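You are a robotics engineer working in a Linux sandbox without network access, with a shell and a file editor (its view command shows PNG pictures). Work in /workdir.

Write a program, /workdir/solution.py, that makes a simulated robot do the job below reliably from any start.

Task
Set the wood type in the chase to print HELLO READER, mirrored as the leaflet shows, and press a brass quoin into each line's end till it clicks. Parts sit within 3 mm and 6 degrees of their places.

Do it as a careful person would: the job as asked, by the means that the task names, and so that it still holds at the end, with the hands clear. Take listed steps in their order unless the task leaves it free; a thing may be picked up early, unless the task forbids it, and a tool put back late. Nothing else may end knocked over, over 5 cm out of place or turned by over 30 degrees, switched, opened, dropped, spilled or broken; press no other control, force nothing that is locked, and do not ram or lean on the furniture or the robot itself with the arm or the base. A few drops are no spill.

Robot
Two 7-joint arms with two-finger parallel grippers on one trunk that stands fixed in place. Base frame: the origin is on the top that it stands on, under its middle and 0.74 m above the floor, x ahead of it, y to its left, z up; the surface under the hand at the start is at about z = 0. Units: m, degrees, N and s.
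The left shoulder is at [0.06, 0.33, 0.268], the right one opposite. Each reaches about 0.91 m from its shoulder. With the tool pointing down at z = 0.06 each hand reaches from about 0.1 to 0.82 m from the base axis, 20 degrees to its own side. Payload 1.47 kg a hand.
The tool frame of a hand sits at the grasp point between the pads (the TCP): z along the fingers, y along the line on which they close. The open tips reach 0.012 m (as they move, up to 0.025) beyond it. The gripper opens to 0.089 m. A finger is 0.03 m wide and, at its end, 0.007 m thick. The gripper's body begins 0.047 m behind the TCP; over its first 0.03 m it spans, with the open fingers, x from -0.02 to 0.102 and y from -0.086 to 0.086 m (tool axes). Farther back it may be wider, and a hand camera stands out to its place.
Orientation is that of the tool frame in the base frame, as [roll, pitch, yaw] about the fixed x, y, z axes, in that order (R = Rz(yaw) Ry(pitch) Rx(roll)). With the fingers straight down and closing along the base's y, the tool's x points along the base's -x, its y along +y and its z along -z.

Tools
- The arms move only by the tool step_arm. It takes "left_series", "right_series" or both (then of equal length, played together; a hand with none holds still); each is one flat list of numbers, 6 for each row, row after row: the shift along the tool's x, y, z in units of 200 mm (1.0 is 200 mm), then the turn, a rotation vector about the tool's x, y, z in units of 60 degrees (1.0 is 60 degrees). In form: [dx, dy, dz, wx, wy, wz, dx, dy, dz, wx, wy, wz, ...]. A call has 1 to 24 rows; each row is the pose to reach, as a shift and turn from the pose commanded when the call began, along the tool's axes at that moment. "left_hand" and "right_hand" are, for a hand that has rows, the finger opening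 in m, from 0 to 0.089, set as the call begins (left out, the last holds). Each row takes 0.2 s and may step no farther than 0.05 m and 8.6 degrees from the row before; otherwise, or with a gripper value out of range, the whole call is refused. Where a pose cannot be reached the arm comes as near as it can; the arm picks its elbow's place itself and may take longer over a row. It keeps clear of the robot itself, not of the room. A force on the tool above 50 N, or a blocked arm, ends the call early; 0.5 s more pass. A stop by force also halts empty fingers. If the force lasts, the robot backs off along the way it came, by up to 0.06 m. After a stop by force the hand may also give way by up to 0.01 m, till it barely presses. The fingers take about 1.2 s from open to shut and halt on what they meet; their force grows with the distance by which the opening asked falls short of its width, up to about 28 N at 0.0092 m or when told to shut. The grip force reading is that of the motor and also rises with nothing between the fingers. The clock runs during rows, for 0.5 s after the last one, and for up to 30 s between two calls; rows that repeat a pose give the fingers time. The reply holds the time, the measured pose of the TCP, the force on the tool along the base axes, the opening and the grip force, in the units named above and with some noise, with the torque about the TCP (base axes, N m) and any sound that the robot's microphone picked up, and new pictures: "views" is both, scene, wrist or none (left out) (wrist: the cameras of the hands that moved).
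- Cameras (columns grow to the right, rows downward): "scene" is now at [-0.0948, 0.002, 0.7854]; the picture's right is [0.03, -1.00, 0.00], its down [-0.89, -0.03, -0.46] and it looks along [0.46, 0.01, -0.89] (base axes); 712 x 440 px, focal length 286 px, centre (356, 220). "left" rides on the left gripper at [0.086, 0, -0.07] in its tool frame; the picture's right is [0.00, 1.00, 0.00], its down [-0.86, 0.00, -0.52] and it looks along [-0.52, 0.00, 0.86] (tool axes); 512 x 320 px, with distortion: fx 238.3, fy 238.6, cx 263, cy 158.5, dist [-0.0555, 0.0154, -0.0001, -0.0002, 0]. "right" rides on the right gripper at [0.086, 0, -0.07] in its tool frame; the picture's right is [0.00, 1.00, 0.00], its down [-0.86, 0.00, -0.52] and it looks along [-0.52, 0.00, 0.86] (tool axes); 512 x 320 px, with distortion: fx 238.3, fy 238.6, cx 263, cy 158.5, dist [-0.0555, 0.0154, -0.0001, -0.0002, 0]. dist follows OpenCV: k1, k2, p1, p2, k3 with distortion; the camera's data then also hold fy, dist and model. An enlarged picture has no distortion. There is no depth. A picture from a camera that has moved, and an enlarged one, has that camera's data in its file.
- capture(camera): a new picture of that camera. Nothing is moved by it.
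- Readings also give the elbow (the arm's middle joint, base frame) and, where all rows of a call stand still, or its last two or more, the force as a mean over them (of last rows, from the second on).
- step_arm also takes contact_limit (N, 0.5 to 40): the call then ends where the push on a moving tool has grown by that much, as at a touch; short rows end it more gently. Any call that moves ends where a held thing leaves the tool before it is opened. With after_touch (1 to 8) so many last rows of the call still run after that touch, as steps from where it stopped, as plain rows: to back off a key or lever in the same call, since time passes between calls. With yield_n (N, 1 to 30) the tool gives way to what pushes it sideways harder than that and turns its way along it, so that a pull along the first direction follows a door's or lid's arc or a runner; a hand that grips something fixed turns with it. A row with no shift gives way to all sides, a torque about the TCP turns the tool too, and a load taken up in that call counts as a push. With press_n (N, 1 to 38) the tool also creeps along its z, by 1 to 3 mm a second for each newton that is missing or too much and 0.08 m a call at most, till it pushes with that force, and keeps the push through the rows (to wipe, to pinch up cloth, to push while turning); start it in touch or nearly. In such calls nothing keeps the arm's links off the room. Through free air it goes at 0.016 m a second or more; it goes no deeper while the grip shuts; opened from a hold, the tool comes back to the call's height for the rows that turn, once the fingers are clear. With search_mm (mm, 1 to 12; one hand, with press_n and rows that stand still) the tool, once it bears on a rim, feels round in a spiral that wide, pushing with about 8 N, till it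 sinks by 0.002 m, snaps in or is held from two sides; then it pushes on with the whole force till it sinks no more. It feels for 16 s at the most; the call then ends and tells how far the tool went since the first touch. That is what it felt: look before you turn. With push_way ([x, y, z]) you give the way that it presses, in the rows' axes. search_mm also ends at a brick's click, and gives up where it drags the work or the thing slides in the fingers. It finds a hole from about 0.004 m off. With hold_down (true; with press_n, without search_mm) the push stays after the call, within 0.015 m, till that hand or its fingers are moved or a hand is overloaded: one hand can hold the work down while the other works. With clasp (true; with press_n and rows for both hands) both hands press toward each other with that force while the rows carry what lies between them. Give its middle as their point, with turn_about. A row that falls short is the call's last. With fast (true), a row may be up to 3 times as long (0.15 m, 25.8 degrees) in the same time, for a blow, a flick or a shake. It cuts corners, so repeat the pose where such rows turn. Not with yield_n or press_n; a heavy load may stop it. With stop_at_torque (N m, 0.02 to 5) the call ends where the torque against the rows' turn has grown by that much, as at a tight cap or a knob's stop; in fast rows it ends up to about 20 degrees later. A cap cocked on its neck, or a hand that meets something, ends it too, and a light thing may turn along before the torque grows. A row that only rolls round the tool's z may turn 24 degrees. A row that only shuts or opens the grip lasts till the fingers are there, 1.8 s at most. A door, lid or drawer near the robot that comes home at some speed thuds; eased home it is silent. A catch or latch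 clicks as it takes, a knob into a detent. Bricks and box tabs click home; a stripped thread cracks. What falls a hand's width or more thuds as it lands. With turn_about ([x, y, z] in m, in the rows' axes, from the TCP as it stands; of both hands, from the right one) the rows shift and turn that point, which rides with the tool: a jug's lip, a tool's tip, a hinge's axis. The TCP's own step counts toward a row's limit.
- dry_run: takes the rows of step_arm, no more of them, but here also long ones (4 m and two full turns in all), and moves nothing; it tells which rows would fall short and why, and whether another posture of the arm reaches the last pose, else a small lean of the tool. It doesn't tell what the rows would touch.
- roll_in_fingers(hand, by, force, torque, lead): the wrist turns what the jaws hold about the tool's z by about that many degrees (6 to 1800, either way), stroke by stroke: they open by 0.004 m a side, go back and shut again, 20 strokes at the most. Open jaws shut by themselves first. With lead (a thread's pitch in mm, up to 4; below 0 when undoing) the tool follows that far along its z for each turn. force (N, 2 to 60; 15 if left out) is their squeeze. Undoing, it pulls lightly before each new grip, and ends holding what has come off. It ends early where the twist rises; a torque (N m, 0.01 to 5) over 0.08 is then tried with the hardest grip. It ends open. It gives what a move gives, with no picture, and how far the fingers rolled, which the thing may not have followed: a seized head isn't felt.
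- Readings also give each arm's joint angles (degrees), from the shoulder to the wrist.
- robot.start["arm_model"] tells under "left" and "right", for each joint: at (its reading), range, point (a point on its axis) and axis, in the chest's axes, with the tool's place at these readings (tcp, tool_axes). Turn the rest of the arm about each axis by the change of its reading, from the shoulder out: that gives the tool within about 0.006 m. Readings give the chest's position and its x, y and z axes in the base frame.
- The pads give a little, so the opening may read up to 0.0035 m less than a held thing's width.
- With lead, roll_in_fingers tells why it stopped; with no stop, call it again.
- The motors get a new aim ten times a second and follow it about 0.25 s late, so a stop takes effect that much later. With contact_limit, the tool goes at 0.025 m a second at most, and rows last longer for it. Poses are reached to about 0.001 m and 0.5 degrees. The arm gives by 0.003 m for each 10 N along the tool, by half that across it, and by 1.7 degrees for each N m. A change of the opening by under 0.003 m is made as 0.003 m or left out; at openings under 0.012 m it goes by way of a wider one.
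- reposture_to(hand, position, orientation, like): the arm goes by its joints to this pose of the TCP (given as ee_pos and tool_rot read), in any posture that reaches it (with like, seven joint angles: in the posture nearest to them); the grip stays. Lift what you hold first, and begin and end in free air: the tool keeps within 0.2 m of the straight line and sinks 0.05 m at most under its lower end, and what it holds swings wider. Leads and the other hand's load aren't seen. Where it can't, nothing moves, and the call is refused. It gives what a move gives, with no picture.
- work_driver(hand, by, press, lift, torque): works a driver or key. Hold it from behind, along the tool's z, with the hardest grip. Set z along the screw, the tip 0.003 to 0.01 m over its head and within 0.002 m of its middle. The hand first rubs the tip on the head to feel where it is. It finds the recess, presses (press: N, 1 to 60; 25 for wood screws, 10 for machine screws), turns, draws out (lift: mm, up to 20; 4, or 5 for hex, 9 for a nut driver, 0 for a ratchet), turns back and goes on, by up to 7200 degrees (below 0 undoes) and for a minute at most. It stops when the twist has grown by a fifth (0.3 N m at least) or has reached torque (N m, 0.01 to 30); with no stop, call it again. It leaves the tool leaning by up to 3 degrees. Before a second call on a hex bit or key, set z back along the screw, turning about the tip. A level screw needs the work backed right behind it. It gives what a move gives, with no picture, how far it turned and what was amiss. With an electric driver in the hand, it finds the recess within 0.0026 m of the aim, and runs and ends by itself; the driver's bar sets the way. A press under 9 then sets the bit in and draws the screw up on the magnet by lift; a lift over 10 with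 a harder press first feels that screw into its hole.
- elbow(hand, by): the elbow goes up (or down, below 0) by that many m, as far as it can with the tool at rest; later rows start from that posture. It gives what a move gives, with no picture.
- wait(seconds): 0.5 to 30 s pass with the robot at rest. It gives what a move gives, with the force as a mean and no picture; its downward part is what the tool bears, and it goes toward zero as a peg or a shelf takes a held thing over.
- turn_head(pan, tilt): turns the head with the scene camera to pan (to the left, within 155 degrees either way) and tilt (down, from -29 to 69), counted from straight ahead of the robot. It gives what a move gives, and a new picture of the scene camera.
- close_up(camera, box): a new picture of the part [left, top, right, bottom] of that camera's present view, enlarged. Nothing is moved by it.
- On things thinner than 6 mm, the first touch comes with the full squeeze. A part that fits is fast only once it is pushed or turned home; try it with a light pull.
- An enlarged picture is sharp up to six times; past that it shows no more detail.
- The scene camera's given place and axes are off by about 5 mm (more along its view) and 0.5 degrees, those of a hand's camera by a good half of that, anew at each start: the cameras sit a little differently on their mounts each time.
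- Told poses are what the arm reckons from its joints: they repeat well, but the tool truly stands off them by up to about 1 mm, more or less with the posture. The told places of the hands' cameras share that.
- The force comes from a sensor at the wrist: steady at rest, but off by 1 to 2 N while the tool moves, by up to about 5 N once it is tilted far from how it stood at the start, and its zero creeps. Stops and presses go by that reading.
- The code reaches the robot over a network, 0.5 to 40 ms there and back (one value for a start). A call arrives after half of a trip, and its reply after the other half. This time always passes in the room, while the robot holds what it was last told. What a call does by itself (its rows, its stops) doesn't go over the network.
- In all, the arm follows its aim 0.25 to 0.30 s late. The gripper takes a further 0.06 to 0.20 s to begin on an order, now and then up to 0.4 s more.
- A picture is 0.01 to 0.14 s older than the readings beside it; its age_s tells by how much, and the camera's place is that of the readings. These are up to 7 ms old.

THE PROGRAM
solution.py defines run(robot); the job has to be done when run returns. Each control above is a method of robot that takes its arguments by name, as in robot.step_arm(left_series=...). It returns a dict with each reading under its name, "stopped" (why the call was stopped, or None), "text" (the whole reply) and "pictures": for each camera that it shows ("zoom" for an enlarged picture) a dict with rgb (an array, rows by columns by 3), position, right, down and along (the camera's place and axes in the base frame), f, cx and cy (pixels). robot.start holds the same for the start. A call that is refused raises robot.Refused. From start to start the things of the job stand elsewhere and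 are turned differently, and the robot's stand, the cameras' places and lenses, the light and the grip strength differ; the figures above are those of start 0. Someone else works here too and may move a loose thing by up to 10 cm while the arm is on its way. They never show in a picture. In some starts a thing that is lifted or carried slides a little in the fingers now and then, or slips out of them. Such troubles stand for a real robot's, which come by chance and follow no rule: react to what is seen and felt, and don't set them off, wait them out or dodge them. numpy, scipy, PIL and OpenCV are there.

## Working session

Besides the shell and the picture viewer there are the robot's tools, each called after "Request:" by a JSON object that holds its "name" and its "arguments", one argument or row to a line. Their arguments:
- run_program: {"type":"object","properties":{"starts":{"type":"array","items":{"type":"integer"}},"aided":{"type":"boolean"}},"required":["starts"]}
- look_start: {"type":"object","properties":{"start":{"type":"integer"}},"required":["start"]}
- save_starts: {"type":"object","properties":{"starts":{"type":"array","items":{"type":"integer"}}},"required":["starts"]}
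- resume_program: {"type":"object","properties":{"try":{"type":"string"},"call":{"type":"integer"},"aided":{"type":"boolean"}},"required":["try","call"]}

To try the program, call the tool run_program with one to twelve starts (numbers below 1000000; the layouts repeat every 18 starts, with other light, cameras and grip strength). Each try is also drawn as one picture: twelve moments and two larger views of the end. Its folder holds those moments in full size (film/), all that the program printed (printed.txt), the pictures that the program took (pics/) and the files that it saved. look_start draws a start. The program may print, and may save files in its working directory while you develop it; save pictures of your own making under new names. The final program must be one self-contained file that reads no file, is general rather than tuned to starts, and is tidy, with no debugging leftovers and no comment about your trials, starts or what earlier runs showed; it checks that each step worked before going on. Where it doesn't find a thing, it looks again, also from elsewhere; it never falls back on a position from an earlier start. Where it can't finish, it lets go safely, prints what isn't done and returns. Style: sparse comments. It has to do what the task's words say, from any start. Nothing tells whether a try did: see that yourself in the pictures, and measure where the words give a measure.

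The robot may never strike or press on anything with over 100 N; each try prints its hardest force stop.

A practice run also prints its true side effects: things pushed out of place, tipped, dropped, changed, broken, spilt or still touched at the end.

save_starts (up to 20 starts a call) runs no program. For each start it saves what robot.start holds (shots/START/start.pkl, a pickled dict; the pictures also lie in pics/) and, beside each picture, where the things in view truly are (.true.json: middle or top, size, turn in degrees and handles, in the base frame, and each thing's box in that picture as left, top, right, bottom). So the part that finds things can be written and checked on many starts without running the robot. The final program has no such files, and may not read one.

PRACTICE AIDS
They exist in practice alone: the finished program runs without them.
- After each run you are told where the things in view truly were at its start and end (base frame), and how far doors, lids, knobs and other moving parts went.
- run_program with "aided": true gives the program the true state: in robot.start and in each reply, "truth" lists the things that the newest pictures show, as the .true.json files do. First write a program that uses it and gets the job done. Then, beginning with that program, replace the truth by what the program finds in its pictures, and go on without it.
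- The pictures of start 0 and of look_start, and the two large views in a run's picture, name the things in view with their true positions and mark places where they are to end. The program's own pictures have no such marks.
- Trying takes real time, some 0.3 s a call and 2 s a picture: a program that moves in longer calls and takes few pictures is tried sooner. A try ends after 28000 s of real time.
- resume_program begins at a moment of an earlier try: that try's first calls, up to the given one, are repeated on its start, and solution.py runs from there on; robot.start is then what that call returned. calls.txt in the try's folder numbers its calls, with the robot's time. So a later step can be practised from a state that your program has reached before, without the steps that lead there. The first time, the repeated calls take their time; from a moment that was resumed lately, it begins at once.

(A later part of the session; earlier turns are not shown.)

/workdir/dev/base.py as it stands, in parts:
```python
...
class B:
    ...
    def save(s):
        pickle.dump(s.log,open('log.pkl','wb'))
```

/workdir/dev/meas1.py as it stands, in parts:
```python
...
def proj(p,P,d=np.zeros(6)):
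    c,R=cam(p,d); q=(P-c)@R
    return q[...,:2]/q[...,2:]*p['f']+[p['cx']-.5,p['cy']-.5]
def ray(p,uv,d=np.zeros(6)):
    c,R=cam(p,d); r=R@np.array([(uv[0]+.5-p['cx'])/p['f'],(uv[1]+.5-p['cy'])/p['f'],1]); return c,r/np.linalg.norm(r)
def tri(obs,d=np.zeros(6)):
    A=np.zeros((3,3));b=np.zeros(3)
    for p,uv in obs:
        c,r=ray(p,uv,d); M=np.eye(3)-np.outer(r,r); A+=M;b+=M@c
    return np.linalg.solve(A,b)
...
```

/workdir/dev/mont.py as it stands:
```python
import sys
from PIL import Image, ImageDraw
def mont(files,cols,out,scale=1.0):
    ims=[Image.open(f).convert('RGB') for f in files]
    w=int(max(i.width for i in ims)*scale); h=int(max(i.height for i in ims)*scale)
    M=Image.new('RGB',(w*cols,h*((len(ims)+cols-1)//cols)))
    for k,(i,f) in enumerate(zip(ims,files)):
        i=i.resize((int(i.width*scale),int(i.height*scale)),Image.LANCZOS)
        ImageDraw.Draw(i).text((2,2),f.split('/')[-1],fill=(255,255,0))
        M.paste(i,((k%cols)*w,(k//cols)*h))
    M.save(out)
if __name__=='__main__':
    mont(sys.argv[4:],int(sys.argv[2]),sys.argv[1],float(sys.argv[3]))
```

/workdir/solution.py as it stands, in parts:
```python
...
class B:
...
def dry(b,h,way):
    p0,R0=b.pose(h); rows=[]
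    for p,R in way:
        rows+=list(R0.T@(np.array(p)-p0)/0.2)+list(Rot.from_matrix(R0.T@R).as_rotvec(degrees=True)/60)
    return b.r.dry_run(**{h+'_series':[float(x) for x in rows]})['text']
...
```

Request:
{"name": "run_program", "arguments": {
  "starts": [0]
}}

```text
start 0: the program ran to its end; ended at 25 s after 271 calls; force stops 0; side effects: none; picture: runs/008_start0/film.png
truly, at the start (base frame, m): letter h block middle [0.407, 0.181, 0.012], turned -142.0 degrees; letter e block middle [0.352, -0.245, 0.012], turned 98.0 degrees; letter l block middle [0.298, 0.385, 0.012], turned 156.0 degrees; letter l block middle [0.206, -0.12, 0.012], turned 155.0 degrees; letter o block middle [0.162, 0.282, 0.012], turned -114.0 degrees; letter r block middle [0.355, -0.302, 0.012], turned 122.0 degrees; letter e block middle [0.444, 0.013, 0.012], turned 42.0 degrees; letter a block middle [0.18, -0.042, 0.012], turned -135.0 degrees; letter d block middle [0.178, 0.1, 0.012], turned 46.0 degrees; letter e block middle [0.368, -0.145, 0.012], turned -106.0 degrees; letter r block middle [0.233, 0.12, 0.012], turned 54.0 degrees; brass quoin middle [0.432, 0.068, 0.008], turned -172.0 degrees; brass quoin middle [0.302, -0.145, 0.008], turned -95.0 degrees; teal pen blank middle [0.407, -0.42, 0.087], turned -90.0 degrees; pink pen blank middle [0.407, -0.48, 0.087], turned -90.0 degrees; pen blank holder middle [0.408, -0.45, 0.02], turned -90.0 degrees
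truly, at the end (base frame, m): letter h block middle [0.407, 0.181, 0.012], turned -142.0 degrees; letter e block middle [0.352, -0.245, 0.012], turned 98.0 degrees; letter l block middle [0.298, 0.385, 0.012], turned 156.0 degrees; letter l block middle [0.206, -0.12, 0.012], turned 155.0 degrees; letter o block middle [0.162, 0.282, 0.012], turned -114.0 degrees; letter r block middle [0.355, -0.302, 0.012], turned 122.0 degrees; letter e block middle [0.444, 0.013, 0.012], turned 42.0 degrees; letter a block middle [0.18, -0.042, 0.012], turned -135.0 degrees; letter d block middle [0.178, 0.1, 0.012], turned 46.0 degrees; letter e block middle [0.368, -0.145, 0.012], turned -106.0 degrees; letter r block middle [0.233, 0.12, 0.012], turned 54.0 degrees; brass quoin middle [0.432, 0.068, 0.008], turned -172.0 degrees; brass quoin middle [0.302, -0.145, 0.008], turned -95.0 degrees; letter f block middle [0.253, -0.265, 0.012], turned -95.0 degrees; blue ball bead middle [0.259, -0.361, 0.016], turned -90.0 degrees; pen end knob middle [0.307, -0.361, 0.016], turned -90.0 degrees
[0.2001, -0.1499, 0.1997]
[0.1191, -0.1505, 0.3001]
time_s: 15.1
left_ee_pos: [0.3, 0.5004, 0.3501]
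left_tool_rot: [-179.9, -0.1, -150.1]
left_contact_force: [0.2, -0.2, 0.2]
left_ft_torque: [0.03, 0.04, 0.01]
left_opening: 0.0416
left_gripper_force: 0.1
left_joint angles: [23.5, -49.1, -35.5, 126.6, -26.1, 96.0, -154.5]
left_elbow: [-0.105, 0.4349, 0.4919]
right_ee_pos: [0.2508, -0.0998, 0.1998]
right_tool_rot: [179.7, 0.1, -0.1]
right_contact_force: [0.1, 0.0, 0.2]
right_ft_torque: [0.01, 0.01, 0.0]
right_opening: 0.0416
right_gripper_force: 0.0
right_joint angles: [40.6, -33.0, 9.0, 151.2, 5.4, 61.9, 45.7]
right_elbow: [-0.0329, -0.399, 0.542]
right hand out of reach, approached as far as the arm can: row 1
chest position: [-0.0, 0.0001, 0.2682]
chest axes: [[1.0, 0.0, 0.0], [0.0, 1.0, 0.0], [0.0, 0.0, 1.0]]
head pan, tilt: [1.8, 62.7]
```

```bash
cd /workdir; python3 dev/mont.py /tmp/a.png 2 0.9 $(ls runs/008_start0/pics/*zoom.png); python3 - <<'E'
import pickle,re,collections
D=pickle.load(open('/workdir/runs/008_start0/dry.pkl','rb'))
for d in D[:8]+D[130:138]: print(round(d['a']),round(d['yaw']),round(d['tilt']),d['way'][1][0][2],d['text'][28:230])
print(collections.Counter(re.sub(r'[-\d.]+','#',d['text'])[:110] for d in D).most_common(12))
E
```

```text
2 -40 0 0.035  row 3 (row 3: the arm would meet the robot's body; short by 0.064 m and 0.0 degrees; no clear posture reaches the last pose from here)
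30 127 19 0.08  row 3 (row 3: the arm would meet the robot's body; short by 0.05 m and 0.0 degrees; no clear posture reaches the last pose from here)
-13 133 33 0.035  row 3 (row 3: the arm would meet the robot's body; short by 0.067 m and 0.0 degrees; no clear posture reaches the last pose from here)
37 -101 27 0.035  row 3 (row 3: the arm would meet the robot's body; short by 0.068 m and 0.0 degrees; no clear posture reaches the last pose from here)
38 31 0 0.035  row 3 (row 3: the arm would meet the robot's body; short by 0.053 m and 0.0 degrees; no clear posture reaches the last pose from here)
-95 -78 0 0.035  row 1, 2, 3 (row 1: the arm would meet the robot's body; short by 0.087 m and 23.0 degrees; no clear posture reaches the last pose from here)
-2 -10 45 0.08  row 3 (row 3: the arm would meet the robot's body; short by 0.17 m and 0.0 degrees; no clear posture reaches the last pose from here)
10 59 25 0.035  row 3 (row 3: the arm would meet the robot's body; short by 0.08 m and 0.0 degrees; no clear posture reaches the last pose from here)
-64 39 0 0.035  row 3 (row 3: the arm would meet the robot's body; short by 0.12 m and 0.0 degrees; no clear posture reaches the last pose from here)
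-48 88 0 0.035  row 3 (row 3: the arm would meet the robot's body; short by 0.105 m and 0.0 degrees; no clear posture reaches the last pose from here)
-14 16 45 0.08  row 2, 3 (row 2: the arm would meet the other arm; short by 0.06 m and 0.0 degrees; no clear posture reaches the last pose from here)
0 -43 0 0.035  row 3 (row 3: the arm would meet the robot's body; short by 0.105 m and 0.0 degrees; no clear posture reaches the last pose from here)
-48 23 0 0.08  row 3 (row 3: the arm would meet the robot's body; short by 0.116 m and 0.0 degrees; no clear posture reaches the last pose from here)
4 -28 0 0.035  row 3 (row 3: the arm would meet the robot's body; short by 0.109 m and 0.0 degrees; no clear posture reaches the last pose from here)
-13 -72 0 0.08  row 3 (row 3: the arm would meet the robot's body; short by 0.103 m and 0.0 degrees; no clear posture reaches the last pose from here)
-32 124 0 0.035  row 3 (row 3: the arm would meet the robot's body; short by 0.15 m and 0.0 degrees; no clear posture reaches the last pose from here)
[("right hand would fall short: row # (row #: the arm would meet the robot's body; short by # m and # degrees; no", 169), ('right hand would fall short: row # (row #: the arm would meet the other arm; short by # m and # degrees; no cl', 33), ('right hand would fall short: row #, #, # (row #: the arm is stretched; short by # m and # degrees; no clear po', 14), ("right hand would fall short: row #, #, # (row #: the arm would meet the robot's body; short by # m and # degre", 12), ('right hand would fall short: row #, # (row #: joint #, # at its end (# is at the shoulder); short by # m and #', 12), ('right hand would fall short: row #, # (row #: the arm would meet the other arm; short by # m and # degrees; no', 8), ("right hand would fall short: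 row #, # (row #: the arm would meet the robot's body; short by # m and # degrees;", 5), ('right hand would fall short: row #, #, # (row #: the arm would meet the other arm; short by # m and # degrees;', 4), ('right hand would fall short: row #, # (row #: the arm is stretched; short by # m and # degrees; no clear postu', 2), ('right hand would fall short: row #, #, # (row #: joint #, # at its end (# is at the shoulder); short by # m an', 1)]
```

View /tmp/a.png

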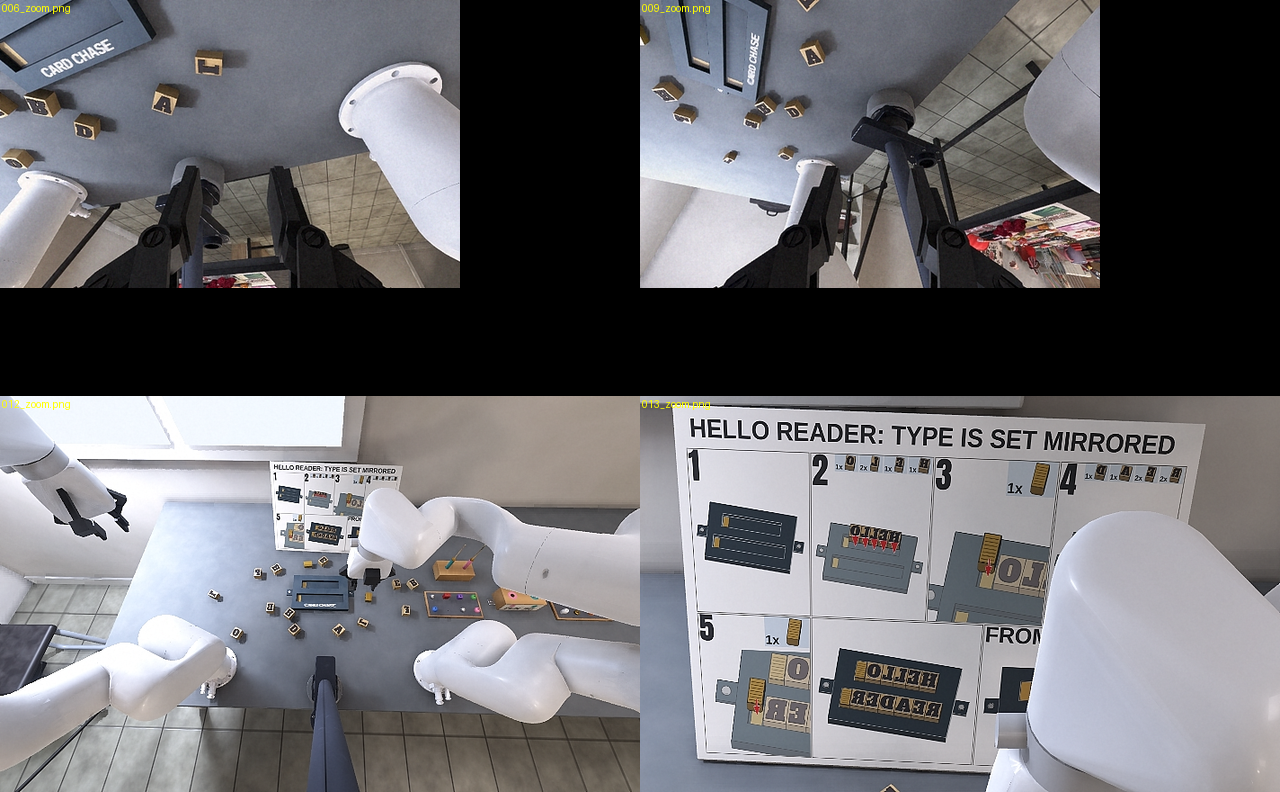

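```bash
cd /workdir/dev; cat > t2.py <<'E'
from kin import *
from meas1 import ray,tri
import re
from scipy.optimize import least_squares
np.set_printoptions(precision=1,suppress=True,linewidth=200)
D=pickle.load(open('../runs/008_start0/dry.pkl','rb'))
def boxpts(lo,hi,sp):
    g=np.stack(np.meshgrid(*[np.linspace(a,b,max(2,int(np.ceil((b-a)/sp))+1)) for a,b in zip(lo,hi)],indexing='ij'),-1).reshape(-1,3)
    return g[((g==lo)|(g==hi)).any(1)]
o=21
parts={'pad':[((-15,o,-14),(15,o+7,24)),((-15,-o-7,-14),(15,-o,24))],'back':[((-8,-o-14,-25),(8,o+14,14))],'kn':[((-8,-72,-60),(8,72,-42))],'body':[((-24,-53,-100),(34,53,-45)),((-34,-48,-150),(36,48,-100))],'box':[((-57,-15,-118),(-30,15,-80))],'cam':[((76,-13,-97),(108,13,-63))]}
H={k:np.vstack([boxpts(np.array(a),np.array(b),5) for a,b in v])/1000 for k,v in parts.items()}
t=np.linspace(0,6.28,24); H['wrist']=np.array([[.039*np.cos(a),.039*np.sin(a),z] for a in t for z in np.linspace(-.15,-.29,15)])
names=np.concatenate([[k]*len(v) for k,v in H.items()]); HP=np.vstack(list(H.values()))
S=[]
for i,d in enumerate(D):
    m=re.search(r"short: row 3 \(row 3: the arm would meet the robot's body; short by ([\d.]+) m and 0.0",d['text'])
    if m:
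        p1,R=d['way'][1];p2=d['way'][2][0]; u=(p1-p2)/np.linalg.norm(p1-p2); p=p2+u*float(m[1]); S.append((i<130,d,p,HP@R.T+p))
def cyl(P,c,r,z0,z1):
    a=np.hypot(P[:,0]-c[0],P[:,1]-c[1])-r; b=np.maximum(z0-P[:,2],P[:,2]-z1)
    return np.hypot(np.maximum(a,0),np.maximum(b,0))+np.minimum(np.maximum(a,b),0)
def box(P,lo,hi):
    q=np.maximum(lo-P,P-hi); return np.linalg.norm(np.maximum(q,0),axis=1)+np.minimum(q.max(1),0)
def mast(P,x): return np.stack([cyl(P,(x[7],0),x[0],0,x[1]),box(P,np.array([-.1,-x[2],x[3]]),np.array([x[4],x[2],x[5]])),cyl(P,(x[8],0),x[6],0,.5)])
def base(P,x): return np.stack([cyl(P,(.06,.33),x[0],0,x[1]),cyl(P,(.06,.33),x[2],0,.3)])
for which,f,x0 in ((True,mast,[.05,.06,.025,.09,.07,.11,.03,0,-.03]),(False,base,[.075,.15,.065])):
    X=[s for s in S if s[0]==which]
    r=least_squares(lambda x:[f(s[3],x).min() for s in X],x0,loss='soft_l1',f_scale=.003,diff_step=1e-2,x_scale=.01); print(r.x*1000,len(X),np.percentile(r.fun*1000,[0,5,25,50,75,95,100]))
    for s in X[:60]:
        v=f(s[3],r.x); k,j=np.unravel_index(v.argmin(),v.shape); d=s[1]
        if abs(v.min())>.006: print(' a%d yaw%d tilt%d z%.3f'%(d['a'],d['yaw'],d['tilt'],s[2][2]),k,names[j],(s[3][j]*1000).round(),'%.1f'%(v.min()*1000))
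E
python3 t2.py
```

```text
Traceback (most recent call last):
  File "/workdir/dev/t2.py", line 2, in <module>
    from meas1 import ray,tri
  File "/workdir/dev/meas1.py", line 5, in <module>
    L=pickle.load(open('runs/004_start0/log.pkl','rb'))
                  ~~~~^^^^^^^^^^^^^^^^^^^^^^^^^^^^^^^^
FileNotFoundError: [Errno 2] No such file or directory: 'runs/004_start0/log.pkl'
```

```bash
cd /workdir/dev; sed -i "s#open('runs/#open('/workdir/runs/#" meas1.py; python3 t2.py
```

```text
[    54.6     55.   -6082.2 -27336.8  36116.      35.8      2.2      0.3     29.5] 99 [-4.  -1.9 -1.  -0.2  0.5  7.7 32.1]
 a-16 yaw-86 tilt0 z0.035 0 back [ 59. -21.  50.] 7.6
 a-20 yaw83 tilt-8 z0.035 2 kn [ 29. -11.  93.] 8.8
 a-19 yaw85 tilt0 z0.035 0 back [ 61. -23.  50.] 10.3
[78.5 97.2 69. ] 70 [-16.9  -9.9  -3.4   0.3   3.    5.6  36.5]
 a-64 yaw39 tilt0 z0.035 0 kn [ 81. 264.  86.] -9.7
 a-47 yaw88 tilt0 z0.035 0 body [ 92. 273.  80.] -13.1
 a-85 yaw-90 tilt0 z0.035 0 box [ 59. 220. 115.] 36.5
 a-36 yaw10 tilt0 z0.080 1 body [111. 301. 230.] -10.0
 a-79 yaw88 tilt35 z0.035 1 cam [ 68. 279. 149.] -16.9
 a-67 yaw37 tilt0 z0.035 0 kn [ 76. 264.  86.] -10.5
 a-70 yaw-103 tilt0 z0.035 1 box [106. 255. 153.] 18.8
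 a-33 yaw90 tilt26 z0.035 0 body [103. 273.  88.] -6.8
```

```bash
cd /workdir/dev; cat >> t2.py <<'E'
for which,c in ((True,(0,0)),(False,(.06,.33))):
    X=[s for s in S if s[0]==which]
    rows=[]
    for s in X:
        d=s[1]; R=d['way'][1][1]; tip=s[2]+R[:,2]*.02
        rel=(d['yaw']-d['a']+180)%360-180
        rho=np.hypot(s[3][:,0]-c[0],s[3][:,1]-c[1]); lo=s[3][:,2]<.055; hi=(s[3][:,2]>.07)&(s[3][:,2]<.14); top=s[3][:,2]>.14
        rows.append((np.hypot(*(tip[:2]-c))*1000,d['a'],rel,d['tilt'],s[2][2]*1000,rho[lo].min()*1000 if lo.any() else 0,rho[hi].min()*1000,rho[top].min()*1000))
    print('tip a rel tilt z | rho lo hi top'); print(np.array(sorted(r for r in rows if r[4]<50))[:22].round())
from meas1 import *
L=pickle.load(open('../runs/008_start0/log.pkl','rb'))
print(tri([(L[1]['pic'],(247,131)),(L[2]['pic'],(372,290))])*1000,tri([(L[1]['pic'],(237,148)),(L[2]['pic'],(350,290))])*1000)
p=L[3]['pic']
# leaflet corners
import pickle
for uv,z in (((37,11),.265),((628,30),.265),((63,402),0.002)):
    c,r=ray(p,uv); print((c+r*(z-c[2])/r[2])*1000)
E
python3 t2.py | tail -52; python3 -c "
from PIL import Image
Image.open('/workdir/runs/008_start0/pics/009_zoom.png').crop((200,70,380,230)).resize((720,640),Image.LANCZOS).point(lambda v:255*(v/255)**.6).save('/tmp/a.png')"
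```

```text
 a-70 yaw-103 tilt0 z0.035 1 box [106. 255. 153.] 18.8
 a-33 yaw90 tilt26 z0.035 0 body [103. 273.  88.] -6.8
tip a rel tilt z | rho lo hi top
[[  68.   26.    8.   -6.   35.   53.   20.   23.]
 [  73.   -9.  -18.    0.   35.   55.   14.   14.]
 [  73.   30.    6.    0.   35.   59.   16.   16.]
 [  73.   38.   -7.    0.   35.   59.   15.   15.]
 [  74.   39.   16.    0.   35.   56.   15.   15.]
 [  75.  -42.   18.    0.   35.   56.   16.   16.]
 [  75.    8.  -23.    0.   35.   54.   18.   18.]
 [  75.   31.   22.    0.   35.   55.   18.   18.]
 [  75.  -49.  -12.    0.   35.   58.   16.   16.]
 [  75.   26.   22.    0.   35.   55.   18.   18.]
 [  76.  -35.  -23.    0.   35.   55.   20.   20.]
 [  76.  -24.   25.    0.   35.   54.   21.   21.]
 [  78.  -13.  146.   33.   35.   51.   45.   39.]
 [  79.   -1.  149.    0.   35.   54.   28.   32.]
 [  81.  -22.  144.    0.   35.   54.   29.   29.]
 [  81.  -15.  -36.    0.   35.   54.   32.   32.]
 [  81.    8.  -35.    0.   35.   55.   32.   32.]
 [  81.   37. -138.   27.   35.   51.   45.   45.]
 [  82.   49. -141.    0.   35.   54.   28.   28.]
 [  82.  -42.   41.    0.   35.   54.   29.   29.]
 [  82.  -34.  139.    0.   35.   54.   27.   27.]
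 [  83.   56. -138.    0.   35.   54.   27.   27.]]
tip a rel tilt z | rho lo hi top
[[ 94. -79. 167.  36.  35.  76.  67.  52.]
 [110. -50.  42. -11.  35.  80.  73.  76.]
 [110. -33. 124.  26.  35.  78.  68.  83.]
 [114.   9. 126.  32.  35.  83.  79.  85.]
 [120. -38.  31.   0.  35.  94.  65.  65.]
 [123.   5.  41.   0.  35.  94.  67.  67.]
 [123. -54.  19.   0.  35. 102.  64.  64.]
 [125. -48.  16.   0.  35. 105.  66.  66.]
 [125.   3. -43.   0.  35.  95.  68.  68.]
 [125. -48. 136.   0.  35.  95.  65.  66.]
 [125.  -0. -42.   0.  35.  96.  69.  69.]
 [126. -40. -18.   0.  35. 105.  67.  67.]
 [128. -74.  57.  -6.  35.  95.  75.  76.]
 [128. -24.  -8.   0.  35. 112.  70.  70.]
 [128. -23. -32.   0.  35. 102.  74.  74.]
 [129.   4. -32.   0.  35. 103.  75.  75.]
 [129. -20.  21.   0.  35. 107.  71.  71.]
 [129. -15. -13.   0.  35. 111.  70.  70.]
 [131. -12.  49.   0.  35. 100.  73.  73.]
 [131.  -9.  13.   0.  35. 113.  72.  72.]
 [131.  -7. -52.   0.  35. 100.  72.  72.]
 [133.   3. -20.   0.  35. 111.  74.  74.]]
[ 74.  -30.1 100.6] [70.8 20.8 94.5]
[631.8 180.4 265. ]
[ 624.6 -229.8  265. ]
[493.1 187.1   2. ]
```

View /tmp/a.png

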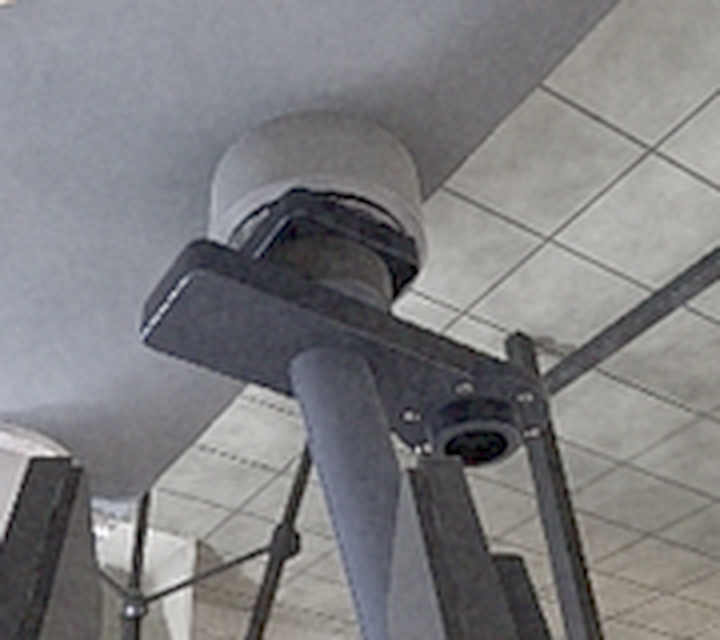

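```bash
cd /workdir/dev; cat > glyphs.py <<'E'
from meas1 import *
L=pickle.load(open('/workdir/runs/005_start0/log.pkl','rb'))
X=[l for l in L if l['tag']!='c'][0::2]
DD={'right':np.array([-0.43,-1.8,-3.05,-4.5,3.6,-6.1])/1e3,'left':np.array([2.39,1.72,2.5,-2.6,-7.0,2.66])/1e3}
def rect(l,x,y,yaw,z,S=10,half=20):
    u,v=np.meshgrid((np.arange(2*half*S)+.5)/S-half,half-(np.arange(2*half*S)+.5)/S)
    c,s=np.cos(yaw),np.sin(yaw); P=np.stack([x+(c*u-s*v)/1e3,y+(s*u+c*v)/1e3,z+0*u],-1)
    uv=proj(l['pic'],P,DD[l['h']]).astype(np.float32); return cv2.remap(l['pic']['rgb'],uv[...,0],uv[...,1],cv2.INTER_CUBIC,borderMode=cv2.BORDER_REPLICATE).astype(np.float32)
out=[];G={}
for l in X:
    n=l['tag'][7]; yaw=np.radians(float(l['tag'].split()[-1])); x,y=l['P'][:2]; z=.0215
    if n=='f': x,y,yaw=.253,-.265,np.radians(-95)
    for it in range(3):
        im=cv2.GaussianBlur(rect(l,x,y,yaw,z),(0,0),1); w=im[...,0]-im[...,2]
        thr=(np.percentile(w,93)+np.median(w[:20]))/2
        m=(w>thr*.7).astype(np.uint8); m=cv2.morphologyEx(m,cv2.MORPH_OPEN,np.ones((3,3)))
        k,lab,stt,_=cv2.connectedComponentsWithStats(m); pts=np.argwhere(np.isin(lab,[i for i in range(1,k) if stt[i,4]>1500]))[:,::-1]
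        (cx,cy),(a,b),ang=cv2.minAreaRect(pts.astype(np.float32))
        if ang>45: ang-=90;a,b=b,a
        du,dv=(cx+.5)/10-20,20-(cy+.5)/10; c,s=np.cos(yaw),np.sin(yaw)
        x+=(c*du-s*dv)/1e3;y+=(s*du+c*dv)/1e3;yaw-=np.radians(ang)
    sc=(b+1)/300
    im=cv2.GaussianBlur(rect(l,x,y,yaw,z+.0015),(0,0),1)
    W=(a+1)/sc/10
    ins=np.zeros((400,400),bool); ins[200-int(b/2)+8:200+int(b/2)-8,200-int(a/2)+7:200+int(a/2)-7]=1
    w=im[...,0]-im[...,2]; gl=np.median(im[ins&(w<np.percentile(w[ins],40))],0)
    dist=np.linalg.norm(im-gl,axis=2); g=(ins&(dist<(28 if 1 else 0))).astype(np.uint8)
    g=cv2.morphologyEx(g,cv2.MORPH_OPEN,np.ones((3,3)))
    cs,_=cv2.findContours(g,cv2.RETR_CCOMP,cv2.CHAIN_APPROX_NONE)
    polys=[cv2.approxPolyDP(c,2.0,True)[:,0] for c in cs if cv2.contourArea(c)>100]
    print(n,l['h'],'W %.2f scale %.3f'%(W,sc),'pos',round(x,4),round(y,4),round(np.degrees(yaw),1),l['P'][:2],[len(p) for p in polys],'bbox',(np.vstack(polys).min(0)-199.5)/sc/10,(np.vstack(polys).max(0)-199.5)/sc/10)
    G.setdefault(n,[]).append((W,[np.round((p-199.5)*[1,-1]/sc).astype(int) for p in polys]))
    o=im.astype(np.uint8).copy(); cv2.polylines(o,polys,True,(255,0,0)); out.append(cv2.resize(o[30:370,30:370],(255,255),interpolation=cv2.INTER_AREA))
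pickle.dump(G,open('glyphs.pkl','wb'))
cv2.imwrite('/tmp/a.png',np.vstack([np.hstack(out[:7]),np.hstack(out[7:])])[...,::-1])
E
python3 glyphs.py
```

```text
e right W 21.08 scale 1.020 pos 0.353 -0.245 98.0 [ 0.352 -0.245] [33] bbox [ -8.38235294 -11.81372549] [ 8.38235294 11.81372549]
l right W 19.41 scale 1.020 pos 0.2068 -0.1198 154.7 [ 0.206 -0.12 ] [17, 6] bbox [ -7.5        -11.71568627] [ 7.59803922 11.81372549]
r right W 23.68 scale 1.013 pos 0.3554 -0.3017 121.7 [ 0.355 -0.302] [26, 9, 10] bbox [ -9.62171053 -11.89144737] [ 9.62171053 11.79276316]
a right W 27.25 scale 1.020 pos 0.1804 -0.0411 -135.0 [ 0.18  -0.042] [13, 8, 10, 7] bbox [-11.42156863 -11.71568627] [11.42156863 11.81372549]
e right W 21.22 scale 1.013 pos 0.368 -0.1445 -106.0 [ 0.368 -0.145] [36, 5] bbox [ -8.4375     -11.69407895] [ 8.4375     11.89144737]
f right W 20.33 scale 1.013 pos 0.2535 -0.2648 -95.3 [ 0.262 -0.268] [22] bbox [ -7.94408054 -11.79276553] [ 7.94408054 11.79276553]
h left W 26.17 scale 0.993 pos 0.4072 0.1809 -142.0 [0.407 0.181] [17, 90] bbox [-10.92282103 -11.82886148] [10.82214987 11.92953264]
l left W 19.53 scale 0.993 pos 0.2985 0.3841 155.8 [0.298 0.385] [18] bbox [ -7.50000154 -11.82886148] [ 7.90268618 11.82886148]
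o left W 24.80 scale 1.000 pos 0.1626 0.2812 -114.0 [0.162 0.282] [35, 11] bbox [-10.05000204 -11.65000237] [10.05000204 11.65000237]
e left W 21.20 scale 1.000 pos 0.4446 0.0127 42.0 [0.444 0.013] [25] bbox [ -8.25 -11.85] [ 8.35 11.65]
d left W 25.40 scale 1.000 pos 0.1783 0.0989 46.4 [0.178 0.1  ] [19, 10] bbox [-10.35 -11.65] [10.45 11.65]
r left W 23.68 scale 0.997 pos 0.2336 0.1198 54.0 [0.233 0.12 ] [64, 17] bbox [ -9.58194176 -11.78930007] [ 9.68227622 11.6889656 ]
b left W 22.85 scale 1.007 pos 0.2532 0.1844 -90.0 [0.253 0.185] [23, 9, 9] bbox [ -9.08940397 -11.77152318] [ 9.08940397 11.57284768]
p left W 22.30 scale 1.004 pos 0.3869 0.2447 -88.7 [0.387 0.245] [25, 7] bbox [ -8.81905114 -11.80856001] [ 8.81905114 11.60925942]
```

View /tmp/a.png

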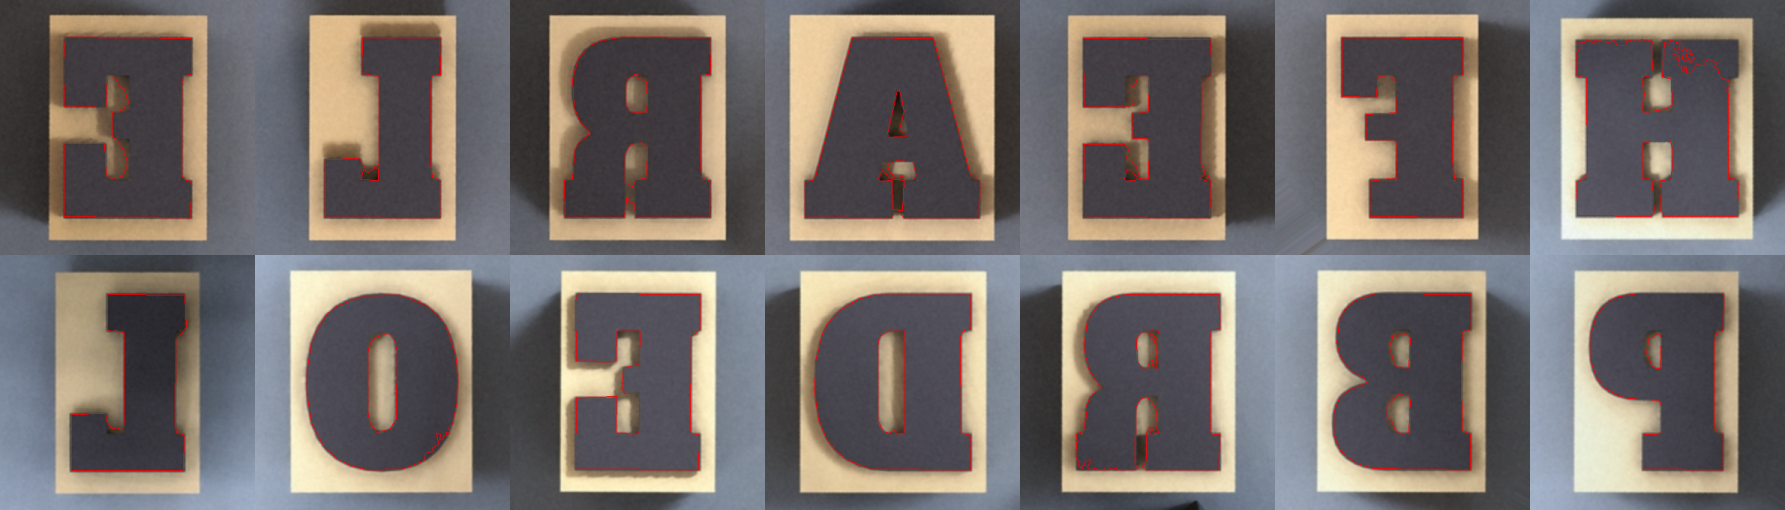

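```bash
cd /workdir/dev; python3 - <<'E'
import pickle
G=pickle.load(open('glyphs.pkl','rb'))
for n,k in (('e',2),('l',1),('r',0),('a',0),('f',0),('h',0),('o',0),('d',0),('b',0),('p',0)):
    W,P=G[n][k]; print(n,[' '.join('%d,%d'%tuple(v) for v in p) for p in P if len(p)<60])
E
```

```text
e ['-80,118 -82,110 -82,28 -32,28 -28,30 -28,68 4,68 2,24 -18,20 -20,-6 -18,-14 2,-14 2,-66 0,-68 -28,-68 -28,-18 -82,-20 -82,-116 82,-116 82,-70 72,-68 70,-64 72,62 84,70 84,118']
l ['-27,118 -27,70 -5,67 -5,-58 -9,-64 -14,-61 -21,-62 -28,-53 -30,-42 -75,-43 -75,-118 75,-118 76,-71 66,-67 64,-58 65,56 79,74 77,117']
r ['-62,108 -77,91 -85,64 -83,26 -75,7 -62,-7 -78,-21 -82,-30 -85,-68 -96,-70 -95,-118 -17,-118 -13,-89 -11,-97 -3,-101 -2,-118 95,-118 95,-71 84,-66 82,-38 83,69 95,70 96,74 95,118 -19,119 -50,114', '5,-20 13,-27 12,-62 9,-68 -2,-69 -6,-78 -16,-73 -16,-34 -8,-22', '-2,71 0,70 0,66 12,60 13,30 10,20 -8,20 -15,29 -15,58 -12,64']
a ['-52,117 -100,-63 -104,-69 -114,-71 -114,-117 -1,-118 2,-112 10,-112 15,-118 113,-118 114,-70 101,-60 53,116', '-13,-56 -1,-67 15,-69 13,-108 0,-107 0,-69 -16,-70 -18,-67', '-5,-49 4,-44 27,-45 31,-63 28,-68 15,-68 14,-64 5,-65 -1,-60 -6,-52', '6,49 10,46 15,21 9,-2 19,-11 -4,-13 -6,-8']
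f ['-79,118 -79,41 -34,40 -33,62 -30,68 -16,69 -9,61 -8,19 -48,17 -47,-16 -12,-16 -7,-20 -8,-67 -43,-71 -43,-117 79,-118 79,-70 69,-68 66,-43 67,67 79,70 79,117']
h ['25,114 30,111 29,104 35,103 34,91 46,87 50,93 47,94 43,89 42,94 38,95 40,100 47,97 44,104 40,105 39,102 31,115']
o ['-26,116 -62,102 -75,91 -89,69 -96,50 -101,15 -101,-16 -95,-55 -78,-87 -60,-103 -44,-111 -21,-117 27,-116 56,-105 58,-95 69,-92 67,-88 76,-83 72,-68 78,-70 77,-77 80,-77 82,-72 86,-71 86,-67 90,-67 89,-60 94,-56 100,-27 101,11 98,38 84,78 75,90 58,104 23,117', '9,66 17,56 20,42 19,-49 10,-63 -8,-67 -17,-54 -20,-40 -20,40 -17,53 -9,61']
d ['-72,96 -86,78 -94,64 -102,30 -104,-16 -98,-50 -88,-76 -78,-88 -60,-104 -28,-116 104,-116 104,-70 92,-68 90,60 94,70 104,72 104,116 -24,116 -44,112', '-6,68 16,68 16,-68 6,-68 4,-62 -4,-68 -12,-66 -20,-50 -20,52 -16,62']
b ['-64,108 -76,97 -83,85 -87,52 -82,33 -66,13 -50,5 -47,0 -72,-10 -84,-21 -91,-40 -91,-69 -82,-91 -62,-107 -39,-114 90,-116 90,-68 79,-64 78,15 80,67 91,70 91,117 -35,118', '-5,-16 7,-17 10,-22 8,-67 -1,-68 -8,-65 -14,-51 -20,-46 -20,-30', '-12,63 -6,61 -1,65 5,64 10,59 8,19 -6,20 -10,24 -17,46']
p ['-64,108 -80,91 -88,66 -88,27 -81,6 -71,-6 -53,-17 -38,-21 1,-23 5,-30 5,-66 -1,-69 -18,-69 -18,-115 87,-116 87,-69 77,-63 75,-56 75,54 79,67 87,69 88,115 85,118 -26,118 -51,114', '2,65 5,59 3,18 -2,18 -7,22 -14,39 -11,58']
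```

```bash
mkdir -p /workdir/src; cd /workdir/src; cat > a_geom.py <<'E'
"""Sets HELLO READER in the chase, mirrored, and locks each line with a brass quoin."""
import itertools

import cv2
import numpy as np
from scipy.optimize import least_squares
from scipy.spatial import ConvexHull
from scipy.spatial.transform import Rotation

MM = 0.001
HANDS = ("left", "right")
UP = np.array([0.0, 0.0, 1.0])


class Trouble(Exception):
    """A step did not work; the part in work is looked for and tried anew."""


# ---------------------------------------------------------------- poses

def pose(rot=None, at=(0, 0, 0)):
    T = np.eye(4)
    if rot is not None:
        T[:3, :3] = rot
    T[:3, 3] = at
    return T


def turn(vector):
    return cv2.Rodrigues(np.asarray(vector, float))[0]


def rotvec(rot):
    return Rotation.from_matrix(rot).as_rotvec()


def about(axis, degrees):
    return turn(np.eye(3)["xyz".index(axis)] * np.radians(degrees))


def inv(T):
    return pose(T[:3, :3].T, -T[:3, :3].T @ T[:3, 3])


def apply(T, points):
    return np.asarray(points, float) @ T[:3, :3].T + T[:3, 3]


def shifted(T, by):
    return pose(T[:3, :3], T[:3, 3] + by)


def nudged(T, twist):
    """T shifted by twist[:3] and turned in place by twist[3:], both in base axes."""
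    return pose(turn(twist[3:]) @ T[:3, :3], T[:3, 3] + twist[:3])


def gap(A, B):
    """Distance (m) and angle (degrees) between two poses."""
    cosine = (np.sum(A[:3, :3] * B[:3, :3]) - 1) / 2
    return np.linalg.norm(A[:3, 3] - B[:3, 3]), np.degrees(np.arccos(np.clip(cosine, -1, 1)))


def unit(v):
    return v / np.maximum(np.linalg.norm(v, axis=-1, keepdims=True), 1e-12)


def heading(v):
    return np.degrees(np.arctan2(v[1], v[0]))


def wrap(degrees):
    return (degrees + 180) % 360 - 180


def pointing_down(yaw, lean=0.0):
    """Tool axes with x toward yaw; a positive lean raises the camera's side."""
    return about("z", yaw) @ np.diag([1.0, -1.0, -1.0]) @ about("y", lean)


def yaw_of(T):
    return heading(T[:3, 1]) + 90


def glide(A, B, step=0.04, spin=None):
    """Poses from A (left out) to B; spin is the turn about the vertical, which may go the long way."""
    if spin is None:
        spin = wrap(yaw_of(B) - yaw_of(A))
    rest = rotvec(A[:3, :3].T @ about("z", -spin) @ B[:3, :3])
    angle = np.linalg.norm(np.degrees(A[:3, :3] @ rest) + UP * spin)
    n = max(1, int(np.ceil(max(gap(A, B)[0] / step, angle / 7.0, abs(spin) / 7.0))))
    return [pose(about("z", spin * t) @ A[:3, :3] @ turn(rest * t), A[:3, 3] + (B[:3, 3] - A[:3, 3]) * t)
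            for t in np.arange(1, n + 1) / n]


def box_points(lo, hi, spacing):
    lo, hi = np.asarray(lo, float), np.asarray(hi, float)
    ticks = [np.linspace(a, b, int(np.ceil((b - a) / spacing)) + 1) for a, b in zip(lo, hi)]
    grid = np.stack(np.meshgrid(*ticks, indexing="ij"), -1).reshape(-1, 3)
    return grid[(np.isclose(grid, lo) | np.isclose(grid, hi)).any(1)]


def corners(lo, hi):
    return np.array(list(itertools.product(*zip(lo, hi))), float)

E
cat > c_arm.py <<'E'

# ---------------------------------------------------------------- arms

class Kinematics:
    """One arm's joints; follow() foretells the postures that it takes along a path."""

    def __init__(self, start, hand):
        model = start["arm_model"][hand]
        chest = pose(np.array(start["chest axes"]).T, start["chest position"])
        self.zero = np.radians(model["at"])
        self.limits = np.radians(model["range"])
        self.points = apply(chest, model["point"])
        self.axes = unit(np.array(model["axis"]) @ chest[:3, :3].T)
        tool = Rotation.from_matrix(np.array(model["tool_axes"]).T).as_matrix()
        self.tool = chest @ pose(tool, model["tcp"])
        self.shoulder = self.points[0]

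    def forward(self, q):
        rot, at = np.eye(3), np.zeros(3)
        points, axes = np.empty((7, 3)), np.empty((7, 3))
        for i in range(7):
            points[i], axes[i] = rot @ self.points[i] + at, rot @ self.axes[i]
            rot = rot @ turn(self.axes[i] * (q[i] - self.zero[i]))
            at = points[i] - rot @ self.points[i]
        return pose(rot, at) @ self.tool, points, axes

    def follow(self, q, path):
        """Returns the last posture and the joints' places at each pose, or None if out of reach."""
        places = []
        low, high = self.limits[:, 0] + np.radians(4), self.limits[:, 1] - np.radians(4)
        low, high = np.minimum(low, q - 0.01), np.maximum(high, q + 0.01)
        T, points, axes = self.forward(q)
        for goal in path:
            before = q
            for _ in range(6):
                error = np.r_[goal[:3, 3] - T[:3, 3], cv2.Rodrigues(goal[:3, :3] @ T[:3, :3].T)[0].ravel()]
                if np.abs(error[:3]).max() < 0.001 and np.abs(error[3:]).max() < 0.005:
                    break
                J = np.vstack([np.cross(axes, T[:3, 3] - points).T, axes.T])
                q = q + J.T @ np.linalg.solve(J @ J.T + 1e-5 * np.eye(6), error)
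                T, points, axes = self.forward(q)
            else:
                return None
            if (q < low).any() or (q > high).any() or np.abs(q - before).max() > np.radians(30):
                return None
            places.append(points)
        return q, np.array(places)


class Body:
    """The robot's controls, in terms of base-frame poses."""

    def __init__(self, robot):
        self.robot = robot
        self.state = robot.start
        self.arms = {hand: Kinematics(robot.start, hand) for hand in HANDS}

    def tool(self, hand):
        rot = Rotation.from_euler("xyz", self.state[hand + "_tool_rot"], degrees=True).as_matrix()
        return pose(rot, self.state[hand + "_ee_pos"])

    def joints(self, hand):
        return np.radians(self.state[hand + "_joint angles"])

    def opening(self, hand):
        return self.state[hand + "_opening"]

    def force(self, hand):
        return np.array(self.state[hand + "_contact_force"])

    def rows(self, hand, path):
        back = inv(self.tool(hand))
        steps = [back @ T for T in path]
        return [[*map(float, S[:3, 3] / 0.2), *map(float, np.degrees(rotvec(S[:3, :3])) / 60)] for S in steps]

    def step(self, hand, rows, opening=None, **options):
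        options[hand + "_series"] = [value for row in rows for value in row]
        if opening is not None:
            options[hand + "_hand"] = float(opening)
        self.state = self.robot.step_arm(**options)
        return self.state["stopped"]

    def follow(self, hand, path, opening=None, **options):
        """Plays the path; returns why it was stopped, or None."""
        path = list(path)
        while path:
            here = self.tool(hand)
            distance, angle = gap(here, path[0])
            if distance > 0.048 or angle > 8:
                path[:1] = glide(here, path[0])
            count = len(list(itertools.takewhile(lambda T: gap(here, T)[1] < 165, path[:24])))
            stopped = self.step(hand, self.rows(hand, path[:count]), opening, **options)
            if stopped:
                return stopped
            distance, angle = gap(self.tool(hand), path[count - 1])
            if "press_n" not in options and (distance > 0.006 or angle > 4):
                return "fell short"
            path, opening = path[count:], None
        return None

    def go(self, hand, goal, step=0.04, **options):
        return self.follow(hand, glide(self.tool(hand), goal, step), **options)

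    def grip(self, hand, opening):
        self.step(hand, [[0.0] * 6], opening)

    def reaches(self, hand, path):
        """Asks the robot itself whether it can pass these poses."""
        keep = [self.tool(hand)]
        for T, following in zip(path, path[1:] + [None]):
            if following is not None:
                done, ahead = T[:3, 3] - keep[-1][:3, 3], following[:3, 3] - T[:3, 3]
                bends = np.linalg.norm(unit(done) - unit(ahead)) > 0.2 and np.linalg.norm(done) > 0.002
                if not bends and gap(keep[-1], T)[1] < 45:
                    continue
            keep.append(T)
        try:
            reply = self.robot.dry_run(**{hand + "_series": sum(self.rows(hand, keep[1:25]), [])})
        except self.robot.Refused:
            return True
        return "fall short" not in reply["text"]

    def raise_elbow(self, hand):
        if abs(self.joints(hand)[2]) > np.radians(20):
            try:
                self.state = self.robot.elbow(hand=hand, by=0.4)
            except self.robot.Refused:
                pass

E
cd ..; cat src/a_geom.py src/c_arm.py > solution.py; cat >> solution.py <<'E'
import pickle
def run(robot):
    b=Body(robot); log=[]
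    def shot(cam,box,tag):
        r=robot.close_up(camera=cam,box=box); log.append(dict(tag=tag,cam=cam,pic=r['pictures']['zoom'],box=box))
    for h in HANDS:
        T=b.tool(h); print(b.go(h,shifted(T,[0,0,0.42-T[2,3]])),end=' ')
    order=HANDS if b.tool('left')[1,3]>-b.tool('right')[1,3] else HANDS[::-1]
    for h in order:
        s=1 if h=='left' else -1
        P=pose(pointing_down(0,15),[0.28,s*0.22,0.5]); T=b.tool(h)
        mid=pose(T[:3,:3],P[:3,3])
        best=None
        for spin in (180,-180):
            path=glide(T,mid)+glide(mid,P,spin=spin+wrap(-yaw_of(T)-spin))
            f=b.arms[h].follow(b.joints(h),path)
            if f is not None and (best is None or abs(f[0][6])<best[0]): best=(abs(f[0][6]),path,f[0])
        if best is None: print('no way',h); continue
        print(h,b.reaches(h,best[1]),b.follow(h,best[1],opening=0.089),np.degrees(b.joints(h)-best[2]).round(),b.state[h+'_joint angles'],end=' ')
        b.raise_elbow(h); print(b.state[h+'_joint angles'])
    shot('scene',[0,0,712,440],'wide')
    shot('scene',[160,90,552,332],'mid')
    for h in HANDS: shot(h,[0,0,512,320],'wide')
    for box in ([200,130,380,241],[340,130,520,241],[200,225,380,336],[340,225,520,336]): shot('scene',box,'zoom')
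    shot('left',[230,40,430,165],'zoom'); shot('right',[90,40,290,165],'zoom')
    pickle.dump(log,open('log.pkl','wb'))
E
```

```text
(no output)
```

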